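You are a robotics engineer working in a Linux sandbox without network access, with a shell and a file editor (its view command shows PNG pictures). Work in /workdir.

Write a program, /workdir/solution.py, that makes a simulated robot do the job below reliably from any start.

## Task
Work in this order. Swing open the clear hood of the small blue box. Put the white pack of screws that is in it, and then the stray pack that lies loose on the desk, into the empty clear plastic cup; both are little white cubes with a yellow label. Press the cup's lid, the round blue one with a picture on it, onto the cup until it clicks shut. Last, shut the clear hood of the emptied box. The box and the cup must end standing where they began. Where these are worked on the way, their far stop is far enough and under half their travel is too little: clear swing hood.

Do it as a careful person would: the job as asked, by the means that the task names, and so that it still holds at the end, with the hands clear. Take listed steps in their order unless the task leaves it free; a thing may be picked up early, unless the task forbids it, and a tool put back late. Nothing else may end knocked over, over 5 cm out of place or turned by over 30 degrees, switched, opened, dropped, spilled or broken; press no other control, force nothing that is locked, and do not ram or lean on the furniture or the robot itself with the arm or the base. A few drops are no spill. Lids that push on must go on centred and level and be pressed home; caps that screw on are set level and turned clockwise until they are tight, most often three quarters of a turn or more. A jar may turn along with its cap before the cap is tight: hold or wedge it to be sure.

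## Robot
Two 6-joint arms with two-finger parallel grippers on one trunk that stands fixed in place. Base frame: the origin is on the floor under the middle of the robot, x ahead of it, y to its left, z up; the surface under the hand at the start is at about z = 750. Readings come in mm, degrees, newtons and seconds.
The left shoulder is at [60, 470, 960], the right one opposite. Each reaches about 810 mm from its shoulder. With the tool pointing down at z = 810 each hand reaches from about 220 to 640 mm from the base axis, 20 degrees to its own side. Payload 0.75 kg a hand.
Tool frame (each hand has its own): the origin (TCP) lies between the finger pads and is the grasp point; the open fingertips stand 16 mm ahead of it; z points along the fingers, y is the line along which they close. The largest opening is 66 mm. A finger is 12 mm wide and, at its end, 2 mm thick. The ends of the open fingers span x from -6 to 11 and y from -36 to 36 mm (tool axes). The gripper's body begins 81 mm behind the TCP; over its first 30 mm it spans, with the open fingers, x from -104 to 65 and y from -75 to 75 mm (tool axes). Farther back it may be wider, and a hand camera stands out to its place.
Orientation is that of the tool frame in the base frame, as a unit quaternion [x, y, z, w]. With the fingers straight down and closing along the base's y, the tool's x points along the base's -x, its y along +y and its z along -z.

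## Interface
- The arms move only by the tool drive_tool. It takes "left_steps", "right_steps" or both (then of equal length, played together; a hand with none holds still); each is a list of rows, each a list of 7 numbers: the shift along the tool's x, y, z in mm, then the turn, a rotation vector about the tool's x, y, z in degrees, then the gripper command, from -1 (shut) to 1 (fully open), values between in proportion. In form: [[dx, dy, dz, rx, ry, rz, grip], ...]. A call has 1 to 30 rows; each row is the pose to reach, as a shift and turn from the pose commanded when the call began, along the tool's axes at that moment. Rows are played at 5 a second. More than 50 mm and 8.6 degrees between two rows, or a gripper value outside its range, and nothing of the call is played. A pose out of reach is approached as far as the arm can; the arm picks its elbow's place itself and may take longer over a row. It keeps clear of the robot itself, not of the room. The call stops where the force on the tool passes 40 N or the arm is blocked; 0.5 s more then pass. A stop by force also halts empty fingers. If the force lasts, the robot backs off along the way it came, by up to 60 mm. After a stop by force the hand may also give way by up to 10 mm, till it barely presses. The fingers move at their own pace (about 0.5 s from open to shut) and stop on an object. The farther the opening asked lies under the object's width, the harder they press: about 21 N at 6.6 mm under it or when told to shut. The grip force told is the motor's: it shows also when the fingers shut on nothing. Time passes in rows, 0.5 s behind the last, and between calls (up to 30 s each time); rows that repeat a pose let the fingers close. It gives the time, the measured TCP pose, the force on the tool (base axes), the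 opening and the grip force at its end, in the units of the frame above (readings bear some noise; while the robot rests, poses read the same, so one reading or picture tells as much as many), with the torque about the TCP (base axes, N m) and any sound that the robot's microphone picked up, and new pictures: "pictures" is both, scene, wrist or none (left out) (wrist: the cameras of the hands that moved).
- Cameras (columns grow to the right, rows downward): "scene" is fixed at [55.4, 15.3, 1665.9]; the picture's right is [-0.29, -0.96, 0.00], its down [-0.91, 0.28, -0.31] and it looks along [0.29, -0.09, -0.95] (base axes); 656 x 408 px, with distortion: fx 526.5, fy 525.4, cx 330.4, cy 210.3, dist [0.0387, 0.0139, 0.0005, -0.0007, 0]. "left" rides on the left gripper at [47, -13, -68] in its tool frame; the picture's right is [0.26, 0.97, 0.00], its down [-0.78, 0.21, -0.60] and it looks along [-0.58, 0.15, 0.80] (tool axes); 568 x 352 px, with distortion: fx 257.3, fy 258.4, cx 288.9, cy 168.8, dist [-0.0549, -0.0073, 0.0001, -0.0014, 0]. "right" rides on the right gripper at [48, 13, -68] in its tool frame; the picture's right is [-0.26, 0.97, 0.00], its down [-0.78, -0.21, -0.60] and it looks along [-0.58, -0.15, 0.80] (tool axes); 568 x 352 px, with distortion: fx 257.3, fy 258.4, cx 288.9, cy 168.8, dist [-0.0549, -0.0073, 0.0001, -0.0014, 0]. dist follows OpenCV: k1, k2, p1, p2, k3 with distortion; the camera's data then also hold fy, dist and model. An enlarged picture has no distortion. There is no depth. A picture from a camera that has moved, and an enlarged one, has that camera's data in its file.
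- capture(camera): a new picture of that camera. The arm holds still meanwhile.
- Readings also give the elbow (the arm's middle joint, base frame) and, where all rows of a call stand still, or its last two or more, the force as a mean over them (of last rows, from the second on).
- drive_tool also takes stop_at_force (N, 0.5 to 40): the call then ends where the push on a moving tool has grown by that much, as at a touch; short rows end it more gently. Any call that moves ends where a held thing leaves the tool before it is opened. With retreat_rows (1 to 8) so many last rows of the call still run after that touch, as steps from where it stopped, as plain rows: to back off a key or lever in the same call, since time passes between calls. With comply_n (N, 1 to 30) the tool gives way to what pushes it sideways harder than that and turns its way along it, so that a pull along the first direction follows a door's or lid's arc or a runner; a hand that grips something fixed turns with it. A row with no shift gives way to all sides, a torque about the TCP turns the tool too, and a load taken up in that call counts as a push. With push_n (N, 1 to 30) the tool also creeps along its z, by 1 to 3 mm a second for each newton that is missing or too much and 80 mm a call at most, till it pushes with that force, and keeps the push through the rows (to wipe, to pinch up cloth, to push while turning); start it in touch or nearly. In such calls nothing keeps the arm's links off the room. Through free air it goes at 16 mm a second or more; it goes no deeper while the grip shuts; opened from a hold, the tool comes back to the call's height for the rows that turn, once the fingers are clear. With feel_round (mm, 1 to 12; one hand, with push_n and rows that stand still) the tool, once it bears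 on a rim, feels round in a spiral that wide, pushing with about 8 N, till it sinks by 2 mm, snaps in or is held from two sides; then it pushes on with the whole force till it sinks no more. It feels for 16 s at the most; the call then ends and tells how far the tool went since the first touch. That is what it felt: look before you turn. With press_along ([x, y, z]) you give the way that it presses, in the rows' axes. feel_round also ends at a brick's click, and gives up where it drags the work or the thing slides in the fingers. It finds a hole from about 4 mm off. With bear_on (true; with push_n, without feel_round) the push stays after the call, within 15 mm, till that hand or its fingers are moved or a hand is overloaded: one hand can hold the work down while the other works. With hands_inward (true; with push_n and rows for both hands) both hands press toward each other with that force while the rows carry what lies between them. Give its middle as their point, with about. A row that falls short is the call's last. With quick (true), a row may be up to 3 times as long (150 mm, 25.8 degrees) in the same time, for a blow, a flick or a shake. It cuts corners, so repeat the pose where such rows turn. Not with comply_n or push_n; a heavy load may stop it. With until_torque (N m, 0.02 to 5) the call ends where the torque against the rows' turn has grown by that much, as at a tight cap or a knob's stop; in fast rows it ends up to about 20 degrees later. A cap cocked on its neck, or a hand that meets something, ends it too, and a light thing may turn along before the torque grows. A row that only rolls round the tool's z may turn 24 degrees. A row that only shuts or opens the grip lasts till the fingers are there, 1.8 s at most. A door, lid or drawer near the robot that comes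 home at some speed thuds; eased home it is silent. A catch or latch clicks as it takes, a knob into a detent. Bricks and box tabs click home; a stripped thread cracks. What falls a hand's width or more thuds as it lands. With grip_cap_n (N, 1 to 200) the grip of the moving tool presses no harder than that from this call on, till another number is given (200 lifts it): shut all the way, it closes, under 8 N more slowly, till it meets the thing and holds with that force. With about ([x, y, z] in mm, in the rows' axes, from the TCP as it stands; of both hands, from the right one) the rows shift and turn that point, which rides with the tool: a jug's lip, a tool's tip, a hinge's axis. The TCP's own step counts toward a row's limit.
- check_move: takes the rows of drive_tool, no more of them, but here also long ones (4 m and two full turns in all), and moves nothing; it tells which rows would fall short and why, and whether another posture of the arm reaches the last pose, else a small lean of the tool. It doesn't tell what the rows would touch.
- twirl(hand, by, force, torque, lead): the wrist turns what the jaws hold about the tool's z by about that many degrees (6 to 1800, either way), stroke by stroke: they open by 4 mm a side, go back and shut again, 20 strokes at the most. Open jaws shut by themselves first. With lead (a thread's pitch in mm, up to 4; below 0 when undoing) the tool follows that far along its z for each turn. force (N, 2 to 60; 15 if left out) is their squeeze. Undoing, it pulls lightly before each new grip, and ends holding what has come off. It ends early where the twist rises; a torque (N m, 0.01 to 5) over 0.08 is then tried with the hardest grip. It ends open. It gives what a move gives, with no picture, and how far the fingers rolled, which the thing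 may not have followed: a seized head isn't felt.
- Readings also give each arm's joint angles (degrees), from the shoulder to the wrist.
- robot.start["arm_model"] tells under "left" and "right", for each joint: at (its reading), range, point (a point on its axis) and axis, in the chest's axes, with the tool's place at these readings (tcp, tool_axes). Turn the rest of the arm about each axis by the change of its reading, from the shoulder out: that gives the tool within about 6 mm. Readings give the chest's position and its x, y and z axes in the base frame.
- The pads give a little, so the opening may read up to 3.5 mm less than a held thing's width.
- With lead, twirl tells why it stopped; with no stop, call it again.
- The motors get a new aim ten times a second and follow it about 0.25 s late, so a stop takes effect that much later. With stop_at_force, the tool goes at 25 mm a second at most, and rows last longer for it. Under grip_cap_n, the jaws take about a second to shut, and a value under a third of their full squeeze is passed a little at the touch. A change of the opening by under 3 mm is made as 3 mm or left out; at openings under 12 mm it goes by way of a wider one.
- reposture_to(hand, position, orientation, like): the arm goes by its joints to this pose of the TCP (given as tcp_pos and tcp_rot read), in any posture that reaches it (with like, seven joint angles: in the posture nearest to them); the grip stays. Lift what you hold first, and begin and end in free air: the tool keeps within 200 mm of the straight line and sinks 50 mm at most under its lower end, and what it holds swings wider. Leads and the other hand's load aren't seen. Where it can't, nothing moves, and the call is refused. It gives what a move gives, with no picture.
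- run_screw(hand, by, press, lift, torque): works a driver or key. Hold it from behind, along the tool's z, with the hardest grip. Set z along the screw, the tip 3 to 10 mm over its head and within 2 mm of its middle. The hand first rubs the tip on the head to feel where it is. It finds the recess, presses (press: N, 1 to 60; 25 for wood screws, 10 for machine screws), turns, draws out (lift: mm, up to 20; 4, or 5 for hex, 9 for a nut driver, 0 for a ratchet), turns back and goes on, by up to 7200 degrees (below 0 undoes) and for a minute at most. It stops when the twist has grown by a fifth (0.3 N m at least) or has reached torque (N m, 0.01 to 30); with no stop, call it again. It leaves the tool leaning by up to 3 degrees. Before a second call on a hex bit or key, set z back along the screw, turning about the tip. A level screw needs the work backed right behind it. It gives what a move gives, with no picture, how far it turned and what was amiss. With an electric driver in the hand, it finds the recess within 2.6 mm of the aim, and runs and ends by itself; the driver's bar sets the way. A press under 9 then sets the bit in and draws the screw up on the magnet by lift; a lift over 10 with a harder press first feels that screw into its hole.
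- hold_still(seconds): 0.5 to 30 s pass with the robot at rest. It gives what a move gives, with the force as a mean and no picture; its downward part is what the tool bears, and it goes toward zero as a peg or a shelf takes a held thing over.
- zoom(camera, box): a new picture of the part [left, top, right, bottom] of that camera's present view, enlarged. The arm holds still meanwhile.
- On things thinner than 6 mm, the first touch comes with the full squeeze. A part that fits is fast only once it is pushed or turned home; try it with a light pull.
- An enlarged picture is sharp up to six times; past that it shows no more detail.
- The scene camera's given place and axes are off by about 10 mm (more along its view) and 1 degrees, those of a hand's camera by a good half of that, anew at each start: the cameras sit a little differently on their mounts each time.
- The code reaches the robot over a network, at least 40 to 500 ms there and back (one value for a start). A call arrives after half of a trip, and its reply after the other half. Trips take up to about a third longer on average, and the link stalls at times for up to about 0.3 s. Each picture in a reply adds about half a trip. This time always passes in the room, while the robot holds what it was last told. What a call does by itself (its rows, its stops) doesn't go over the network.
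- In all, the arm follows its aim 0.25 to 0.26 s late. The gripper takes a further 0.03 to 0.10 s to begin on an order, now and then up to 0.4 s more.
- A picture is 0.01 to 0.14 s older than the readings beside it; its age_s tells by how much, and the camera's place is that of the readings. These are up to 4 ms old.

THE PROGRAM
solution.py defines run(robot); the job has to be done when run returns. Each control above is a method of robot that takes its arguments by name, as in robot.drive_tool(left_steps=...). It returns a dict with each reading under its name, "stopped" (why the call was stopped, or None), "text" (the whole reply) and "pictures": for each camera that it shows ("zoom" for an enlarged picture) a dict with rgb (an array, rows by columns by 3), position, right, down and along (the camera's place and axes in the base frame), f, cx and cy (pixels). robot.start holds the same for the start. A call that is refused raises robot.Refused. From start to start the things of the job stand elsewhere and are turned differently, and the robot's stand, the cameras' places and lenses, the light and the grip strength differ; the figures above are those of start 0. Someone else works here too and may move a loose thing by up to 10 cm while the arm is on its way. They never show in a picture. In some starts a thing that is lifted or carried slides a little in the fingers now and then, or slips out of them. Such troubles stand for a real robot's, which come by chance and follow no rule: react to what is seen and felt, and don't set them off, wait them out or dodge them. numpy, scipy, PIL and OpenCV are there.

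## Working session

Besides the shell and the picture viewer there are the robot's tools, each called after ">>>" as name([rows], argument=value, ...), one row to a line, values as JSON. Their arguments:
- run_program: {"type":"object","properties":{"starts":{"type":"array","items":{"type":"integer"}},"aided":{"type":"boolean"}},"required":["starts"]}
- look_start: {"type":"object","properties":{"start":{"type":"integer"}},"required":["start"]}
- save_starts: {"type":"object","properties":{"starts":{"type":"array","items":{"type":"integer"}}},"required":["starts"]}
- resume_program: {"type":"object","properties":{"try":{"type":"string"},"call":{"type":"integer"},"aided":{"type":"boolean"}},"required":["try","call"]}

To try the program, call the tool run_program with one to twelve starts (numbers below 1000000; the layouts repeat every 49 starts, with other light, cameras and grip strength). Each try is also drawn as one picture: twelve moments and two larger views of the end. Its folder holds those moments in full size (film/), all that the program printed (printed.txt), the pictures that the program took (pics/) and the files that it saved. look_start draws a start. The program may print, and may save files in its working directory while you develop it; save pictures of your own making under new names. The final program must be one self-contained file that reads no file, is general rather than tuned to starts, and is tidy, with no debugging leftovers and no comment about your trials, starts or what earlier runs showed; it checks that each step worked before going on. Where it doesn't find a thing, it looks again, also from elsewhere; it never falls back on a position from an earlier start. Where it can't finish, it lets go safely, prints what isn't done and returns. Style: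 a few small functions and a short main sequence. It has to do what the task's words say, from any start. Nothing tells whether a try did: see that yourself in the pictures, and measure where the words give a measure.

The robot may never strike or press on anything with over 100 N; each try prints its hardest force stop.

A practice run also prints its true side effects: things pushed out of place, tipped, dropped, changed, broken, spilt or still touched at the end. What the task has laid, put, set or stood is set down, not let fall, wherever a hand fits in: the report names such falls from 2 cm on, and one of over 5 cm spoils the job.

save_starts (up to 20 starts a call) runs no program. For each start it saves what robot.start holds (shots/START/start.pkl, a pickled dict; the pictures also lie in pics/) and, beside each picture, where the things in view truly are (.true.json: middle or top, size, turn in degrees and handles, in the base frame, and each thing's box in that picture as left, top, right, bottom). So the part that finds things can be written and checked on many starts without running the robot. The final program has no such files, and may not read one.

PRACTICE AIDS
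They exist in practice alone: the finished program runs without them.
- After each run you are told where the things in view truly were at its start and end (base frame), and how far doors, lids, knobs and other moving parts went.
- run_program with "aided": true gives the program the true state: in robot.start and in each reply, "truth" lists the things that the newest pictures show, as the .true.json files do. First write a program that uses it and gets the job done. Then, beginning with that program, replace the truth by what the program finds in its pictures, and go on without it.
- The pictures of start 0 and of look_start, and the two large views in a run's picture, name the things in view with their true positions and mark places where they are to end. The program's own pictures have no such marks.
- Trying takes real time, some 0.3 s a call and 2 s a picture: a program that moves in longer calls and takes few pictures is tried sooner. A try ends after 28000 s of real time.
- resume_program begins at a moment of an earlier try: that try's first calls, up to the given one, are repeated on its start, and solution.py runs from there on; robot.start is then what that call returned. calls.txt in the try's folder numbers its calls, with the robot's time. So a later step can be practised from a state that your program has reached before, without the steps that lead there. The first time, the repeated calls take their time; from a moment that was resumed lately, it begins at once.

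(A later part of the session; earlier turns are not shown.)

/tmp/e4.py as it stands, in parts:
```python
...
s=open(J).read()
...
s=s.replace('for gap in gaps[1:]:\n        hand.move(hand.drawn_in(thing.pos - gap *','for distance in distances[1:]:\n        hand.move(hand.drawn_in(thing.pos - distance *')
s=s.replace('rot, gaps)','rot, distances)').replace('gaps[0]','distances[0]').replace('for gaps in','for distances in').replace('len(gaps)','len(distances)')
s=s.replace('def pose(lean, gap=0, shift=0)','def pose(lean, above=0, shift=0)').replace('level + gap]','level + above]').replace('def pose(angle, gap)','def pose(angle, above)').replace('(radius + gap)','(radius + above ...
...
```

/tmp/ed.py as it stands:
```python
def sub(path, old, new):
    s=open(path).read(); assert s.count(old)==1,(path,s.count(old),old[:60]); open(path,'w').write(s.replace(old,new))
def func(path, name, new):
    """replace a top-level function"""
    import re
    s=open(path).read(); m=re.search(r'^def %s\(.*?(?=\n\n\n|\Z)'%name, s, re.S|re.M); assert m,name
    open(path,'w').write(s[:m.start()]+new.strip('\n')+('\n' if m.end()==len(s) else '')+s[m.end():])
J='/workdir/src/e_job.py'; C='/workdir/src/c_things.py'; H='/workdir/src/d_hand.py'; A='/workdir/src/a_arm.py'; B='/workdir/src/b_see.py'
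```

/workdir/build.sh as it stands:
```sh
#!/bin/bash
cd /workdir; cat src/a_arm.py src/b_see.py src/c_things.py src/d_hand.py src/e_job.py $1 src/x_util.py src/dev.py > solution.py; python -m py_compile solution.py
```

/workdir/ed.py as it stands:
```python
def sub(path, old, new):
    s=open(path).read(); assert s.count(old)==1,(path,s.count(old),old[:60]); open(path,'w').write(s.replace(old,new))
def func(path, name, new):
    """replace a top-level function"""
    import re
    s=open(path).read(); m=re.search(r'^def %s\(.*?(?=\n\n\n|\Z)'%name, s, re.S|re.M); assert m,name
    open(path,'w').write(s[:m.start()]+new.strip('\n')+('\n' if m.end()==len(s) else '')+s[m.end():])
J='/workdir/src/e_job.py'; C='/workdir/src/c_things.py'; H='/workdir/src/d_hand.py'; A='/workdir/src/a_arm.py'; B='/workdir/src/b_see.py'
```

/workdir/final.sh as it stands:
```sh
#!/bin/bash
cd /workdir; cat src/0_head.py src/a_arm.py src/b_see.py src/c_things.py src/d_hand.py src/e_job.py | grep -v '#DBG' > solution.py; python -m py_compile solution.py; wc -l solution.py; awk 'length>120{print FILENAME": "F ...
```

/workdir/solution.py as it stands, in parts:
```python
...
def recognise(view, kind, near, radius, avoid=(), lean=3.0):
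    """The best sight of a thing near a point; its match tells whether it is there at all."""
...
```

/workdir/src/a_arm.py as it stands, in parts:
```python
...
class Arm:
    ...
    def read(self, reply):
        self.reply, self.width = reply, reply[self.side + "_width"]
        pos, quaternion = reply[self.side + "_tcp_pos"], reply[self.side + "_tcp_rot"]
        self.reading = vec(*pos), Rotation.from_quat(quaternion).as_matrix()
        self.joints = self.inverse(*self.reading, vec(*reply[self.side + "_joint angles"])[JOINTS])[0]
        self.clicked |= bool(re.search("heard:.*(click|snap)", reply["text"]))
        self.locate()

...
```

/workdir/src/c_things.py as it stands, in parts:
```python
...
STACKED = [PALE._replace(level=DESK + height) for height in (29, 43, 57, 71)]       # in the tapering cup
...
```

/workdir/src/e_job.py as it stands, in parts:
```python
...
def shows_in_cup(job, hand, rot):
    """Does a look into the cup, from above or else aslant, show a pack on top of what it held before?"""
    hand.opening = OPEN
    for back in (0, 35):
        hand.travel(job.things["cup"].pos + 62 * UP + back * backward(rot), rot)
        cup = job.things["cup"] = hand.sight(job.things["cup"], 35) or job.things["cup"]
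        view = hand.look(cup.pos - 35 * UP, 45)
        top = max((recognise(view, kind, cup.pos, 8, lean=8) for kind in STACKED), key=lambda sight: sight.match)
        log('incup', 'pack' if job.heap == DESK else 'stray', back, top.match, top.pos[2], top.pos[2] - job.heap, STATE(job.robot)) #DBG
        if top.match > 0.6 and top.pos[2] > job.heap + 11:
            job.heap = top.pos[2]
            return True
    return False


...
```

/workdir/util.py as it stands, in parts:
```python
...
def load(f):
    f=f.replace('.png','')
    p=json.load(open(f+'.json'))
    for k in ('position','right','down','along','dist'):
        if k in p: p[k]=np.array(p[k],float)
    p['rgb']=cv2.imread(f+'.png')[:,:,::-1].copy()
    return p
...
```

```bash
cd /workdir; cat sh.py; ls runs/069_start1344/pics | wc -l; ls runs/069_start1344 | head; cat src/dev.py src/x_util.py; cat src/b_see.py
```

```text
import sys
from dv import *
# sh.py run out cols width idx...
R=rec(sys.argv[1]); ims=[]
for i in sys.argv[5:]:
    r=R[int(i)][2]
    for c,p in r['pictures'].items():
        im=np.clip(255*(p['rgb'][...,::-1]/255.)**0.7,0,255).astype(np.uint8).copy(); cv2.putText(im,i,(5,25),0,1,(0,255,255),2); ims.append(im)
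mont(ims,sys.argv[2],int(sys.argv[3]),int(sys.argv[4]))
240
calls.txt
film
film.png
log.txt
pics
printed.txt
rec.pkl
solution.py


# ---- practice wrapper
import pickle as _pickle, io as _io, traceback as _tb, builtins as _bi
_run = run
_REC = []
_LOG = _io.StringIO()
def log(*a):
    with np.printoptions(precision=1, suppress=True, linewidth=200):
        _bi.print('[%d]' % (len(_REC) - 1), *[round(float(x), 2) if isinstance(x, (float, np.floating)) else x for x in a], file=_LOG)
def _pack(r):
    r = dict(r)
    r['pictures'] = {c: {**p, 'rgb': cv2.imencode('.png', np.ascontiguousarray(p['rgb']), [cv2.IMWRITE_PNG_COMPRESSION, 1])[1]} for c, p in (r.get('pictures') or {}).items()}
    return r
class _Proxy:
    def __init__(s, robot):
        s._r = robot; s.start = robot.start; s.Refused = robot.Refused
        _REC.append(('start', {}, robot.start))
    def __getattr__(s, n):
        f = getattr(s._r, n)
        def g(**kw):
            r = f(**kw); _REC.append((n, kw, {**r, 'pictures': {c: dict(p) for c, p in (r.get('pictures') or {}).items()}}))
            if r.get('stopped'): log('STOPPED', r['stopped'])
            for l in r['text'].split('\n'):
                if 'sound' in l or 'heard' in l: log('SOUND', l)
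            return r
        return g
def run(robot):
    try:
        _run(_Proxy(robot))
    except Exception:
        print(_tb.format_exc()[-700:])
    finally:
        _pickle.dump([(n, k, _pack(r)) for n, k, r in _REC], open('rec.pkl', 'wb'))
        open('log.txt', 'w').write(_LOG.getvalue())


def _truth(robot):
    T = {}
    for n, k, r in _REC:
        for t in r.get('truth') or []:
            nm = t['name']
            T.setdefault(nm, {})
        for nm in {t['name'] for t in r.get('truth') or []}:
            T[nm] = [t for t in r['truth'] if t['name'] == nm]
    return T
def TRUTH(robot, s):
    nm = {'pack': 'sealed pack of screws', 'cup': 'clear water cup', 'lid': 'blue cup lid', 'shut cup': 'blue cup lid', 'box': 'clear swing hood'}[s.kind.name]
    L = _truth(robot).get(nm)
    if not L: return ''
    t = min(L, key=lambda t: apart(t.get('pivot', t['centre']), s.pos))
    return 'TRUE err %s %s' % (np.round((s.pos - t.get('pivot', t['centre']))[:2], 1), t.get('now', ''))
def STATE(robot):
    if 'truth' not in robot.start: return ''
    r = _REC[-1][2]
    return [(t['name'].split()[-1], *((t['now'], t['pivot']) if 'now' in t else (t['centre'], t['tilt']))) for t in r.get('truth') or [] if any(w in t['name'] for w in ('hood', 'pack', 'cup')) and 'box' not in t['name']]
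def LOOK(job, hand, p):
    hand.look(p, 60)
    log('LOOK', STATE(job.robot))


# ---------------------------------------------------------------- pictures

# Short straight pieces (n, 2, 3) of a thing's outline that show in a channel of the picture. They are
# "signed" if the channel is higher on their inner side; a change by "faint" counts as half an edge.
Edges = namedtuple("Edges", "pieces channel signed faint weight")
Sight = namedtuple("Sight", "kind pos rot extra match")


class View:
    """A picture without distortion, in log brightness, with its camera's place and axes."""

    def __init__(self, picture):
        self.place = vec(*picture["position"])
        self.axes = np.array([picture[name] for name in ("right", "down", "along")], float)
        self.focal = vec(picture["f"], picture.get("fy", picture["f"]))
        self.centre = vec(picture["cx"], picture["cy"])
        rgb = np.ascontiguousarray(picture["rgb"])
        if picture.get("dist") is not None:
            lens = np.r_[np.c_[np.diag(self.focal), self.centre], [[0, 0, 1]]]
            rgb = cv2.undistort(rgb, lens, vec(*picture["dist"]))
        self.size = vec(*rgb.shape[1::-1])
        self.light = light = np.log(cv2.GaussianBlur(rgb.astype(np.float32), (0, 0), 0.8) + 20)
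        self.channels = {"grey": light.mean(2), "blue": light[..., 2] - light[..., :2].mean(2),
                         "red": light[..., 0]}

    def moved(self, pos, rot):
        """The same picture with its camera carried along by a turn and a shift."""
        view = copy(self)
        view.place, view.axes = pos + rot @ self.place, self.axes @ rot.T
        return view

    def changes(self, earlier, kept):
        """The same picture, blank wherever an earlier one shows the same, except round the kept things."""
        change = cv2.GaussianBlur(np.abs(self.light - earlier.light).max(2), (0, 0), 3) > 0.1
        shown = cv2.dilate(change.astype(np.uint8), np.ones((int(30 * self.scale(kept[0].pos)),) * 2))
        for thing in kept:
            cv2.circle(shown, np.int32(self.pixel(thing.pos)), int(60 * self.scale(thing.pos)), 1, -1)
        view = copy(self)
        view.channels = {name: np.where(shown, channel, np.float32("nan")) for name, channel in self.channels.items()}
        return view

    def pixel(self, points):
        local = (points - self.place) @ self.axes.T
        return local[..., :2] / np.maximum(local[..., 2:], 1) * self.focal + self.centre

    def scale(self, point):
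        """Pixels per mm at a point."""
        return self.focal[0] / max((point - self.place) @ self.axes[2], 1)

    def window(self, point, radius):
        """The part of the picture around a point, for zoom."""
        half = np.minimum(radius * self.scale(point), self.size / 2)
        middle = np.clip(self.pixel(point), half, self.size - half)
        return [int(v) for v in np.r_[middle - half, middle + half]]

    def sample(self, channel, pixels):
        return cv2.remap(self.channels[channel], pixels.astype(np.float32), None, cv2.INTER_LINEAR,
                         borderValue=np.nan)


def outline(corners, count):
    """A line through the corners in short pieces; counterclockwise, its inner side is the enclosed one."""
    corners = np.array(corners, float)
    run = np.r_[0, np.cumsum(np.linalg.norm(np.diff(corners, axis=0), axis=1))]
    marks = np.linspace(0, run[-1], count + 1)
    points = np.stack([np.interp(marks, run, c) for c in corners.T], -1)
    return np.stack([points[:-1], points[1:]], 1)


def circle(radius, z):
    angles = np.linspace(0, 2 * np.pi, 61)
    points = np.c_[radius * np.cos(angles), radius * np.sin(angles), z + 0 * angles]
    return np.stack([points[:-1], points[1:]], 1)


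def rectangle(x, y, z, corner):
    """The straight sides of a rounded rectangle with these half sizes."""
    half = np.r_[outline([[corner - x, -y, z], [x - corner, -y, z]], 14),
                 outline([[x, corner - y, z], [x, y - corner, z]], 14)]
    return np.r_[half, half * [-1, -1, 1]]


def alignment(slope, edges):
    """Slopes (complex) as marks up to 1 long; those of unsigned edges point to twice their angle."""
    power = 1 if edges.signed else 2
    slope = np.where(np.isfinite(slope), slope, 0)
    return slope ** power / (np.abs(slope) ** power + edges.faint ** power)


def scan(view, shape, around, radius, yaws, avoid):
    """The best few poses of a shape that lies level near a point, found in a straightened top view."""
    cell = max(0.5, 1 / view.scale(around))
    size = max(apart(edges.pieces, [0, 0]).max() for edges in shape) + 2
    marks = np.arange(-radius - size, radius + size, cell)
    plane = np.stack([*np.meshgrid(marks, marks), np.zeros((len(marks),) * 2)], -1) + around
    pixels, maps = view.pixel(plane), np.zeros((len(yaws), *plane.shape[:2]), np.float32)
    for edges in shape:
        down, right = np.gradient(view.sample(edges.channel, pixels))
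        field = alignment(2 * (right + 1j * down), edges)
        for total, yaw in zip(maps, yaws):
            ends = edges.pieces @ turn([0, 0, yaw]).T
            normal = unit(ends[:, 1] - ends[:, 0]) @ [1j, -1, 0]
            kernel = np.zeros((2 * int(size / cell) + 1,) * 2, complex)
            spots = np.rint(ends.mean(1)[:, 1::-1] / cell).astype(int) + len(kernel) // 2
            np.add.at(kernel, tuple(spots.T), normal ** (2 - edges.signed) * edges.weight / len(ends))
            total += sum(cv2.filter2D(part(field), -1, part(kernel), borderType=0) for part in (np.real, np.imag))
    maps = gaussian_filter(maps, (0, 0.8 / cell, 0.8 / cell))
    maps[:, apart(plane, around) > radius] = -1
    for other in avoid:
        maps[:, apart(plane, other.pos) < other.kind.radius] = -1
        if other.kind.name == "lid":
            maps[:, apart(pixels, view.pixel(other.pos)) < other.kind.radius * view.scale(other.pos)] = -1
    poses = []
    for _ in range(3):
        yaw, row, column = np.unravel_index(maps.argmax(), maps.shape)
        poses.append((plane[row, column], turn([0, 0, yaws[yaw]])))
        maps[:, apart(plane, plane[row, column]) < 6] = -1
    return poses


def snap(view, model, pos, rot, spread, reach, extra=()):
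    """Pull a model's outline onto the edges within reach (pixels) of it.

    model(eye, *extra) lists its Edges as seen from a place in its own axes. spread says how sure
    the given values are: x, y, z, the three turns and the extra ones.
    """
    spread, eye = vec(*spread), (view.place - pos) @ rot

    def state(x):
        x = x * spread
        return pos + x[:3], turn(x[3:6]) @ rot, extra + x[6:]

    def drawn(x):
        p, r, more = state(x)
        return view.pixel(np.concatenate([edges.pieces for edges in model(eye, *more)]) @ r.T + p)

    shape, x = model(eye, *extra), np.zeros(len(spread))
    cuts = np.cumsum([len(edges.pieces) for edges in shape])[:-1]
    for width in np.geomspace(reach, 1.2, 9):
        ends = drawn(x)
        middle, along = ends.mean(1), unit(ends[:, 1] - ends[:, 0] + 1e-9)
        normal, steps = along[:, ::-1] * [1, -1], np.linspace(-2, 2, 25) * width
        probes = middle[:, None] + steps[:, None] * normal[:, None]
        pull, trust, match = [], [], 0
        for edges, at, n, a in zip(shape, *(np.split(v, cuts) for v in (probes, normal, along))):
            across, lengthwise = (view.sample(edges.channel, at + d[:, None])
                                  - view.sample(edges.channel, at - d[:, None]) for d in (n, a))
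            mark = np.maximum(alignment(across + 1j * lengthwise, edges).real, 0)
            near = np.exp(-0.5 * (steps / width) ** 2)
            share = np.nan_to_num(mark * across ** 2) * near
            pull.append(share @ steps / (share.sum(1) + 1e-9))
            trust.append((mark * near).max(1) * edges.weight * 100 / len(at))
            match += edges.weight * np.mean(alignment(across + 1j * lengthwise, edges).real @ near) / near.sum()
        pull, trust = np.concatenate(pull), np.concatenate(trust)
        slopes = np.array([((drawn(x + d) - ends).mean(1) * normal).sum(1) for d in 0.01 * np.eye(len(x))]) * 100
        step = 0 * x
        for _ in range(4):
            weighted = slopes * trust / (width ** 2 + 4 * (pull - step @ slopes) ** 2)
            step = np.linalg.solve(weighted @ slopes.T + np.eye(len(x)), weighted @ pull - x)
        x = x + step
    return Sight(None, *state(x), match)
```

```bash
cd /workdir && for d in runs/069_*; do echo $d; grep -a "incup" $d/log.txt | cut -c1-230; done; grep -an -B6 -A2 "incup" runs/069_start1344/log.txt | cut -c1-200 | tail -30; cat t52.py
```

```text
runs/069_start1334
[149] incup pack 0 0.95 792.08 42.08 [('hood', 72.0, [464.0, 75.0, 788.0]), ('screws', [303.0, -63.0, 784.0], 6), ('cup', [304.0, -63.0, 795.0], 0), ('screws', [318.0, -281.0, 761.0], 0), ('lid', [430.0, -250.0, 863.0], 0)]
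[178] incup stray 0 0.96 812.95 20.87 [('hood', 72.0, [464.0, 75.0, 788.0]), ('screws', [302.0, -62.0, 782.0], 7), ('cup', [303.0, -63.0, 795.0], 0), ('screws', [300.0, -62.0, 804.0], 7), ('lid', [430.0, -250.0, 863.0], 0)]
runs/069_start1344
[129] incup pack 0 0.82 806.6 56.6 [('hood', 71.9, [516.0, 22.0, 788.0]), ('screws', [493.0, -133.0, 783.0], 5), ('cup', [492.0, -134.0, 795.0], 0), ('screws', [373.0, -368.0, 761.0], 0), ('lid', [480.0, -300.0, 863.0], 0)]
[160] incup stray 0 0.96 810.93 4.33 [('hood', 71.9, [516.0, 22.0, 788.0]), ('screws', [494.0, -134.0, 782.0], 5), ('cup', [493.0, -134.0, 795.0], 0), ('screws', [492.0, -132.0, 804.0], 5), ('lid', [480.0, -300.0, 863.0], 0)]
[163] incup stray 35 0.79 811.55 4.95 [('hood', 71.9, [516.0, 22.0, 788.0]), ('screws', [494.0, -134.0, 782.0], 5), ('cup', [493.0, -134.0, 795.0], 0), ('screws', [492.0, -132.0, 804.0], 5), ('lid', [480.0, -300.0, 863.0], 0)]
runs/069_start1358
[132] incup pack 0 0.95 790.79 40.79 [('hood', 71.8, [457.0, 27.0, 788.0]), ('screws', [442.0, -211.0, 782.0], 5), ('cup', [441.0, -211.0, 795.0], 0), ('screws', [329.0, -297.0, 761.0], 0), ('lid', [430.0, -300.0, 863.0], 0)]
[160] incup stray 0 0.95 810.64 19.85 [('hood', 71.8, [457.0, 27.0, 788.0]), ('screws', [443.0, -212.0, 782.0], 6), ('cup', [442.0, -212.0, 795.0], 0), ('screws', [445.0, -212.0, 804.0], 6), ('lid', [430.0, -300.0, 863.0], 0)]
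runs/069_start1373
[152] incup pack 0 0.96 792.41 42.41 [('hood', 72.0, [466.0, 24.0, 788.0]), ('screws', [405.0, -112.0, 782.0], 5), ('cup', [405.0, -112.0, 795.0], 0), ('screws', [237.0, -280.0, 761.0], 0), ('lid', [430.0, -300.0, 863.0], 0)]
[178] incup stray 0 0.99 812.93 20.52 [('hood', 72.0, [466.0, 24.0, 788.0]), ('screws', [403.0, -113.0, 781.0], 6), ('cup', [403.0, -114.0, 795.0], 0), ('screws', [402.0, -113.0, 804.0], 6), ('lid', [430.0, -300.0, 863.0], 0)]
runs/069_start1381
[129] incup pack 0 0.89 791.41 41.41 [('hood', 72.0, [508.0, 77.0, 788.0]), ('screws', [409.0, -180.0, 782.0], 8), ('cup', [408.0, -181.0, 795.0], 0), ('screws', [308.0, -332.0, 761.0], 0), ('lid', [480.0, -250.0, 863.0], 0)]
[156] incup stray 0 0.85 808.64 17.23 [('hood', 72.0, [508.0, 77.0, 788.0]), ('screws', [409.0, -179.0, 781.0], 7), ('cup', [408.0, -179.0, 795.0], 0), ('screws', [411.0, -180.0, 803.0], 7), ('lid', [480.0, -250.0, 863.0], 0)]
runs/069_start1393
[134] incup pack 0 0.89 789.89 39.89 [('hood', 72.0, [520.0, 19.0, 788.0]), ('screws', [495.0, -131.0, 783.0], 8), ('cup', [495.0, -131.0, 795.0], 0), ('screws', [373.0, -368.0, 761.0], 0), ('lid', [480.0, -300.0, 863.0], 0)]
[166] incup stray 0 0.97 811.8 21.91 [('hood', 72.0, [520.0, 19.0, 788.0]), ('screws', [494.0, -131.0, 783.0], 8), ('cup', [495.0, -132.0, 795.0], 0), ('screws', [495.0, -129.0, 805.0], 8), ('lid', [480.0, -300.0, 863.0], 0)]
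runs/069_start1402
[133] incup pack 0 0.97 791.7 41.7 [('hood', 72.0, [510.0, 19.0, 788.0]), ('screws', [456.0, -216.0, 782.0], 6), ('cup', [456.0, -217.0, 795.0], 0), ('screws', [355.0, -293.0, 761.0], 0), ('lid', [480.0, -300.0, 863.0], 0)]
[195] incup stray 0 0.91 811.29 19.59 [('hood', 72.0, [510.0, 19.0, 788.0]), ('screws', [456.0, -217.0, 781.0], 6), ('cup', [456.0, -218.0, 795.0], 0), ('screws', [455.0, -215.0, 803.0], 6), ('lid', [480.0, -300.0, 863.0], 0)]
runs/069_start1442
[130] incup pack 0 0.92 791.18 41.18 [('hood', 72.0, [514.0, 25.0, 788.0]), ('screws', [493.0, -132.0, 783.0], 7), ('cup', [493.0, -133.0, 795.0], 0), ('screws', [373.0, -368.0, 761.0], 0), ('lid', [480.0, -300.0, 863.0], 0)]
[161] incup stray 0 0.96 809.62 18.44 [('hood', 72.0, [514.0, 25.0, 788.0]), ('screws', [493.0, -130.0, 781.0], 6), ('cup', [492.0, -130.0, 795.0], 0), ('screws', [494.0, -130.0, 803.0], 6), ('lid', [480.0, -300.0, 863.0], 0)]
140-[124] right grip 31.3 200 -> 31.3 0.0
141-[125] right grip 17.3 200 -> 17.3 0.0
142-[126] right move [ 500.5 -127.7  885.5] err [-0.2 -1.9 -3.8] [-0.5  0.3 -0.3] F [-2.4 -2.5 -8.9] w 17.3
143-[127] right move [ 492.1 -134.7  901.5] err [ 1.3  0.6 -1.3] [ 0.  -0.2  0. ] F [25.2 19.6  0.9] w 66.0
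144-[128] right sight cup [ 497.  -131.9  839.4] [-0.8  0.8  0. ] [] 0.54
145-[128]    -> [ 497.4 -131.4  839.5] off [-0.1 -0.3  0.9  1.2 -2.9 -2.1] TRUE err [5.4 2.6] 
146:[129] incup pack 0 0.82 806.6 56.6 [('hood', 71.9, [516.0, 22.0, 788.0]), ('screws', [493.0, -133.0, 783.0], 5), ('cup', [492.0, -134.0, 795.0], 0), ('screws', [373.0, -368.0, 761.0], 0), ('lid', 
147-[130] right move [ 486.7 -139.2  930. ] err [-1.5 -1.1 -3.1] [-0.1  0.5 -0.1] F [22.6 18.2  0.5] w 66.0
148-[132] right swing [ 378.7 -327.3  931.5] err [1.5 1.7 3.9] low 928.69
--
176-[155] right grip 31.2 200 -> 31.3 0.0
177-[156] right grip 17.3 200 -> 17.2 0.1
178-[157] right move [ 496.4 -130.6  885.8] err [-0.  -0.5 -6.5] [-0.6  0.6  0.3] F [-1.9 -1.  -8.7] w 17.2
179-[158] right move [ 496.1 -130.9  901.5] err [-0.7  0.1 -5.3] [-0.4  0.3 -0.2] F [-1.9 -1.4 -9.2] w 66.0
180-[159] right sight cup [ 497.  -131.7  839. ] [-0.4  0.9  0. ] [] 0.59
181-[159]    -> [ 497.3 -131.6  839.5] off [-0.1 -0.3  0.9  1.4 -2.7 -2.1] TRUE err [4.3 2.4] 
182:[160] incup stray 0 0.96 810.93 4.33 [('hood', 71.9, [516.0, 22.0, 788.0]), ('screws', [494.0, -134.0, 782.0], 5), ('cup', [493.0, -134.0, 795.0], 0), ('screws', [492.0, -132.0, 804.0], 5), ('lid'
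183-[161] right move [ 472.6 -156.4  901.5] err [ 0.7 -0.8 -1.7] [-0.1  0.4 -0.2] F [17.6 15.1 -0.5] w 66.0
184-[162] right sight cup [ 496.5 -132.   839.3] [-0.5  0.  -0. ] [] 0.55
185-[162]    -> [ 497.  -131.6  839.5] off [-0.1 -0.2  0.7  1.4 -2.7 -2.1] TRUE err [4.  2.4] 
186:[163] incup stray 35 0.79 811.55 4.95 [('hood', 71.9, [516.0, 22.0, 788.0]), ('screws', [494.0, -134.0, 782.0], 5), ('cup', [493.0, -134.0, 795.0], 0), ('screws', [492.0, -132.0, 804.0], 5), ('lid
187-[163] TROUBLE the stray is not in the cup [('hood', 71.9, [516.0, 22.0, 788.0]), ('screws', [494.0, -134.0, 782.0], 5), ('cup', [493.0, -134.0, 795.0], 0), ('screws', [492.0, -132.0, 804.0], 5), (
188-[164] right move [ 466.8 -164.1  959. ] err [ 0.2 -1.9 -1.1] [-0.1 -0.1 -0.2] F [-0.9 -1.5 -9.3] w 66.0
import pickle,numpy as np
np.set_printoptions(precision=2,suppress=True,linewidth=200)
LV,R,M=pickle.load(open('/tmp/incup_r.pkl','rb'))
rows=[]
for r,(d,n,b,P) in zip(R,M):
    top=max([z+(13 if 60<t<120 else 11) for z,t in P],default=750)-750
    k=r[:,0].argmax(); rows.append((d,n,b,top,LV[k],r[k,1],r[k,0],r[:,0],P))
for n in('pack','stray'):
    A=np.array([(x[3],x[4],x[5],x[5]-x[3],x[6]) for x in rows if x[1]==n and x[2]==0]); print(n,len(A)); print(np.percentile(A,[0,2,10,50,90,98,100],axis=0))
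for x in rows:
    if abs(x[5]-x[3])>6 or x[6]<.65 or '1393' in x[0]: print(x[0],x[1],x[2],'true',x[3],'lv',x[4],'z %.1f'%x[5],x[7],x[8])
print('-----')
for use in ([0,1,2,3,4,5,6,7],[1,3,5,7],[1,3,6],[0,2,4,6],[3,6]):
    Z={}
    for r,(d,n,b,P) in zip(R,M):
        k=use[r[use,0].argmax()]; Z[d,n,b]=r[k]
    D=[(Z[d,'stray',0][1]-z[1],d) for (d,n,b),z in Z.items() if n=='pack' and b==0 and (d,'stray',0) in Z]
    N=[Z[d,n,35][1]-z[1] for (d,n,b),z in Z.items() if b==0 and (d,n,35) in Z]
    print([LV[u] for u in use],np.percentile([x for x,_ in D],[0,2,10,50,90,100]),[(round(x),d[9:]) for x,d in sorted(D)[:3]],'null',np.percentile(N,[0,10,50,90,100]),'minmatch',min(z[0] for z in Z.values()).round(2))
```

```bash
cd /workdir && python sh.py 069_start1344 v/a.png 3 520 129 160 163 && cat t50.py t51.py
```

```text
import sys,glob,re,os,pickle
from dv import *
import solution as S
from multiprocessing import Pool
def one(d):
    ev=[(int(m[1]),m[2],int(m[3])) for m in re.finditer(r'\[(\d+)\] incup (\w+) (\d+)',open(d+'/log.txt').read())]
    if not ev: return []
    R=rec(os.path.basename(d)); out=[]
    for i,name,back in ev:
        T=R[i][2].get('truth') or []
        cup=[t for t in T if t['name']=='clear water cup']
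        if not cup or cup[0]['centre'][2]>800: continue
        c=np.array(cup[0]['centre'],float); P=[t for t in T if 'pack' in t['name'] and S.apart(t['centre'],c)<20]
        v0,v=S.View(R[i-1][2]['pictures']['zoom']),S.View(R[i][2]['pictures']['zoom'])
        s=S.recognise(v0,S.CUP,c,35)
        if s.match<.3: continue
        r=S.turn(np.degrees(np.cross(s.rot[:,2],S.UP))); p=S.at_height(c,S.CUP.level)
        v=v.moved(p-r@s.pos,r); v.light=None; v.channels={k:x.astype(np.float32) for k,x in v.channels.items() if k!='red'}
        out.append((d[5:],name,back,v,p,[(t['centre'][2],t['tilt']) for t in P]))
    return out
if __name__=='__main__':
    D=[d for d in sorted(glob.glob('runs/0[56]*_start*')) if os.path.exists(d+'/log.txt') and d>'runs/053']
    with Pool(2) as p: L=sum(p.map(one,D,1),[])
    pickle.dump(L,open('/tmp/incup.pkl','wb')); print(len(D),len(L))
import pickle,sys
import numpy as np
import solution as S
from multiprocessing import Pool
L=pickle.load(open('/tmp/incup.pkl','rb'))
LV=list(range(22,72,7))
def one(i):
    d,name,back,v,p,P=L[i]
    return [(lambda s:(s.match,s.pos[2]-750))(S.recognise(v,S.PALE._replace(level=750+l),p,8,lean=8)) for l in LV]
if __name__=='__main__':
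    with Pool(2) as p: R=np.array(p.map(one,range(len(L))))
    pickle.dump((LV,R,[(d,n,b,P) for d,n,b,_,_,P in L]),open('/tmp/incup_r.pkl','wb'))
```

View /workdir/v/a.png

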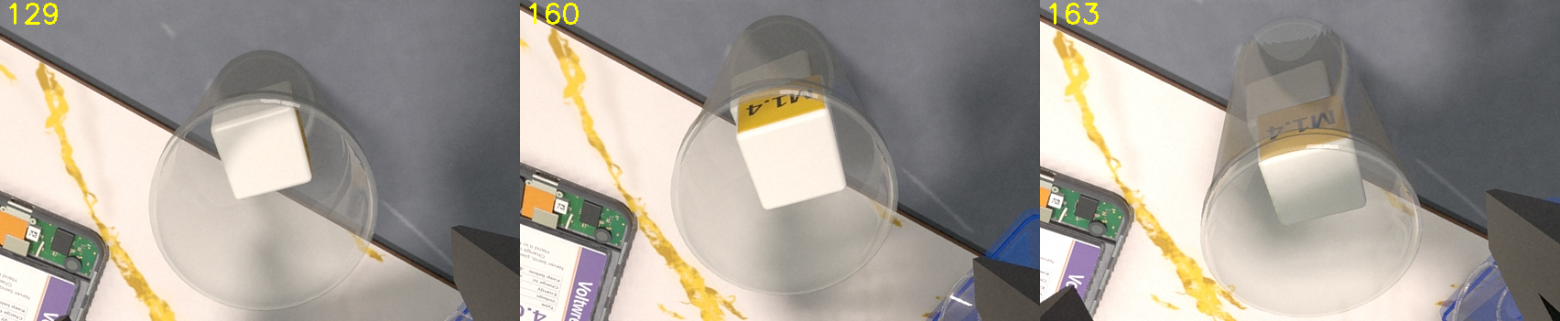

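```bash
cd /workdir
export OMP_NUM_THREADS=1; time python t50.py
cat > t53.py <<'E'
import pickle
import numpy as np
import solution as S
from multiprocessing import Pool
L=pickle.load(open('/tmp/incup.pkl','rb'))
def one(i):
    d,name,back,v,p,P=L[i]
    return [(lambda s:(s.match,s.pos[2]-750))(S.recognise(v,k,p,8,lean=8)) for k in S.STACKED]
if __name__=='__main__':
    with Pool(2) as p: R=np.array(p.map(one,range(len(L))))
    pickle.dump((R,[(d,n,b,P) for d,n,b,_,_,P in L]),open('/tmp/incup_s.pkl','wb'))
E
time python t53.py
```

```text
95 213
real	0m31.313s
user	0m57.926s
sys	0m2.273s

real	0m24.758s
user	0m47.530s
sys	0m0.431s
```

```bash
cd /workdir && cat > t54.py <<'E'
import pickle,numpy as np
np.set_printoptions(precision=2,suppress=True,linewidth=200)
R,M=pickle.load(open('/tmp/incup_s.pkl','rb'))
Z={}
for r,(d,n,b,P) in zip(R,M):
    k=r[:,0].argmax(); top=max([z+(13 if 60<t<120 else 11) for z,t in P],default=750)-750
    Z[d,n,b]=(r[k,0],r[k,1],top,r)
for n in ('pack','stray'):
    A=np.array([z[:3] for (d,m,b),z in Z.items() if m==n and b==0]); print(n,len(A)); print(np.percentile(np.c_[A,A[:,1]-A[:,2]],[0,1,3,10,50,90,97,100],axis=0))
rows=[]
for (d,n,b),z in Z.items():
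    if n=='pack' and b==0 and (d,'stray',0) in Z:
        s=Z[d,'stray',0]; rows.append((s[1]-min(z[1],43),d,z[:3],s[:3]))
for r in sorted(rows)[:6]: print(round(r[0],1),r[1],np.array(r[2]),np.array(r[3]))
print('odd')
for k,z in Z.items():
    if abs(z[1]-z[2])>7 or z[0]<.7: print(k,np.array(z[:3]),z[3].T.round(2).tolist())
E
python t54.py
```

```text
pack 95
[[  0.81  24.79  30.   -15.83]
 [  0.82  27.97  41.28 -14.49]
 [  0.84  30.15  42.    -9.17]
 [  0.9   40.15  43.    -2.99]
 [  0.96  42.41  43.    -0.83]
 [  0.97  45.7   44.     1.88]
 [  0.97  51.03  44.     7.21]
 [  0.98  63.48  45.    19.48]]
stray 92
[[  0.67  47.4   52.   -16.6 ]
 [  0.78  48.83  62.92 -15.17]
 [  0.84  55.4   64.    -7.35]
 [  0.93  59.52  64.    -4.17]
 [  0.96  62.53  65.    -1.89]
 [  0.98  70.63  65.     5.94]
 [  0.99  72.69  65.27   8.33]
 [  0.99  73.68  66.     9.45]]
17.2 055_start1220 [ 0.89 42.94 43.  ] [ 0.96 60.13 64.  ]
17.2 069_start1381 [ 0.89 40.79 43.  ] [ 0.85 58.   64.  ]
17.7 060_start1262 [ 0.91 42.13 43.  ] [ 0.9  59.81 64.  ]
17.8 055_start1216 [ 0.95 29.6  44.  ] [ 0.96 47.4  64.  ]
17.9 068_start1375 [ 0.87 38.94 42.  ] [ 0.94 56.84 64.  ]
18.0 063_start1320 [ 0.95 42.27 44.  ] [ 0.98 60.3  64.  ]
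odd
('053_start1204', 'pack', 35) [ 0.83 55.24 45.  ] [[0.71, 0.83, 0.83, 0.51], [28.2, 49.97, 55.24, 70.87]]
('053_start1206', 'stray', 35) [ 0.96 72.68 65.  ] [[0.4, 0.47, 0.71, 0.96], [29.64, 43.07, 60.2, 72.68]]
('053_start1207', 'stray', 0) [ 0.67 56.12 64.  ] [[0.33, 0.44, 0.67, 0.5], [29.47, 45.01, 56.12, 69.43]]
('053_start1207', 'stray', 35) [ 0.89 56.1  64.  ] [[0.36, 0.39, 0.89, 0.81], [28.65, 45.86, 56.1, 71.74]]
('055_start1216', 'pack', 0) [ 0.95 29.6  44.  ] [[0.95, 0.85, 0.66, 0.6], [29.6, 37.42, 58.34, 71.96]]
('055_start1216', 'stray', 0) [ 0.96 47.4  64.  ] [[0.38, 0.96, 0.95, 0.75], [28.57, 47.4, 50.4, 71.42]]
('055_start1221', 'pack', 0) [ 0.97 30.27 43.  ] [[0.97, 0.92, 0.89, 0.62], [30.27, 46.67, 50.88, 69.69]]
('056_start1224', 'pack', 0) [ 0.95 53.6  43.  ] [[0.67, 0.95, 0.95, 0.71], [33.13, 49.56, 53.6, 68.79]]
('060_start1252', 'pack', 0) [ 0.95 63.48 44.  ] [[0.65, 0.72, 0.95, 0.95], [33.89, 46.81, 63.48, 64.92]]
('060_start1256', 'pack', 0) [ 0.9  33.61 42.  ] [[0.9, 0.78, 0.76, 0.58], [33.61, 43.71, 56.44, 70.6]]
('063_start1284', 'stray', 0) [ 0.82 72.53 65.  ] [[0.41, 0.44, 0.79, 0.82], [29.06, 42.71, 63.53, 72.53]]
('063_start1293', 'stray', 0) [ 0.98 72.68 65.  ] [[0.55, 0.55, 0.97, 0.98], [29.54, 43.3, 68.77, 72.68]]
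('063_start1298', 'pack', 0) [ 0.91 36.22 44.  ] [[0.91, 0.9, 0.66, 0.59], [36.22, 38.79, 56.46, 70.81]]
('064_start1332', 'pack', 0) [ 0.95 28.17 44.  ] [[0.95, 0.72, 0.69, 0.58], [28.17, 41.85, 57.99, 73.0]]
('064_start1332', 'stray', 0) [ 0.95 48.98 64.  ] [[0.24, 0.95, 0.73, 0.66], [29.27, 48.98, 55.0, 70.82]]
('064_start1337', 'stray', 0) [ 0.97 72.26 64.  ] [[0.37, 0.48, 0.77, 0.97], [28.94, 43.04, 62.82, 72.26]]
('067_start1353', 'stray', 0) [ 0.97 71.45 64.  ] [[0.32, 0.34, 0.92, 0.97], [28.93, 44.18, 64.09, 71.45]]
('068_start1353', 'stray', 0) [ 0.95 72.53 64.  ] [[0.48, 0.56, 0.73, 0.95], [28.97, 44.99, 60.55, 72.53]]
('068_start1375', 'stray', 0) [ 0.94 56.84 64.  ] [[0.41, 0.94, 0.94, 0.88], [28.99, 52.9, 56.84, 66.79]]
('068_start1386', 'stray', 0) [ 0.97 72.73 65.  ] [[0.47, 0.49, 0.9, 0.97], [29.02, 43.01, 64.96, 72.73]]
('069_start1344', 'pack', 0) [ 0.82 56.66 44.  ] [[0.74, 0.78, 0.82, 0.63], [30.55, 44.25, 56.66, 70.55]]
('069_start1358', 'stray', 0) [ 0.95 73.68 65.  ] [[0.5, 0.53, 0.83, 0.95], [29.1, 43.02, 63.61, 73.68]]
('069_start1402', 'stray', 0) [ 0.91 73.45 64.  ] [[0.34, 0.4, 0.69, 0.91], [28.99, 43.02, 57.61, 73.45]]
```

```bash
cd /workdir && python - <<'E'
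exec(open('/workdir/ed.py').read())
sub(J,"""            job.heap = top.pos[2]
""","""            job.heap = min(top.pos[2], STACKED[1].level)        # one pack lies no higher, though it may seem to
""")
E
grep -n "job.heap" src/e_job.py | cut -c1-170; ./final.sh; ./build.sh
```

```text
478:        log('incup', 'pack' if job.heap == DESK else 'stray', back, top.match, top.pos[2], top.pos[2] - job.heap, STATE(job.robot)) #DBG
479:        if top.match > 0.6 and top.pos[2] > job.heap + 11:
480:            job.heap = min(top.pos[2], STACKED[1].level)        # one pack lies no higher, though it may seem to
1353 solution.py
```

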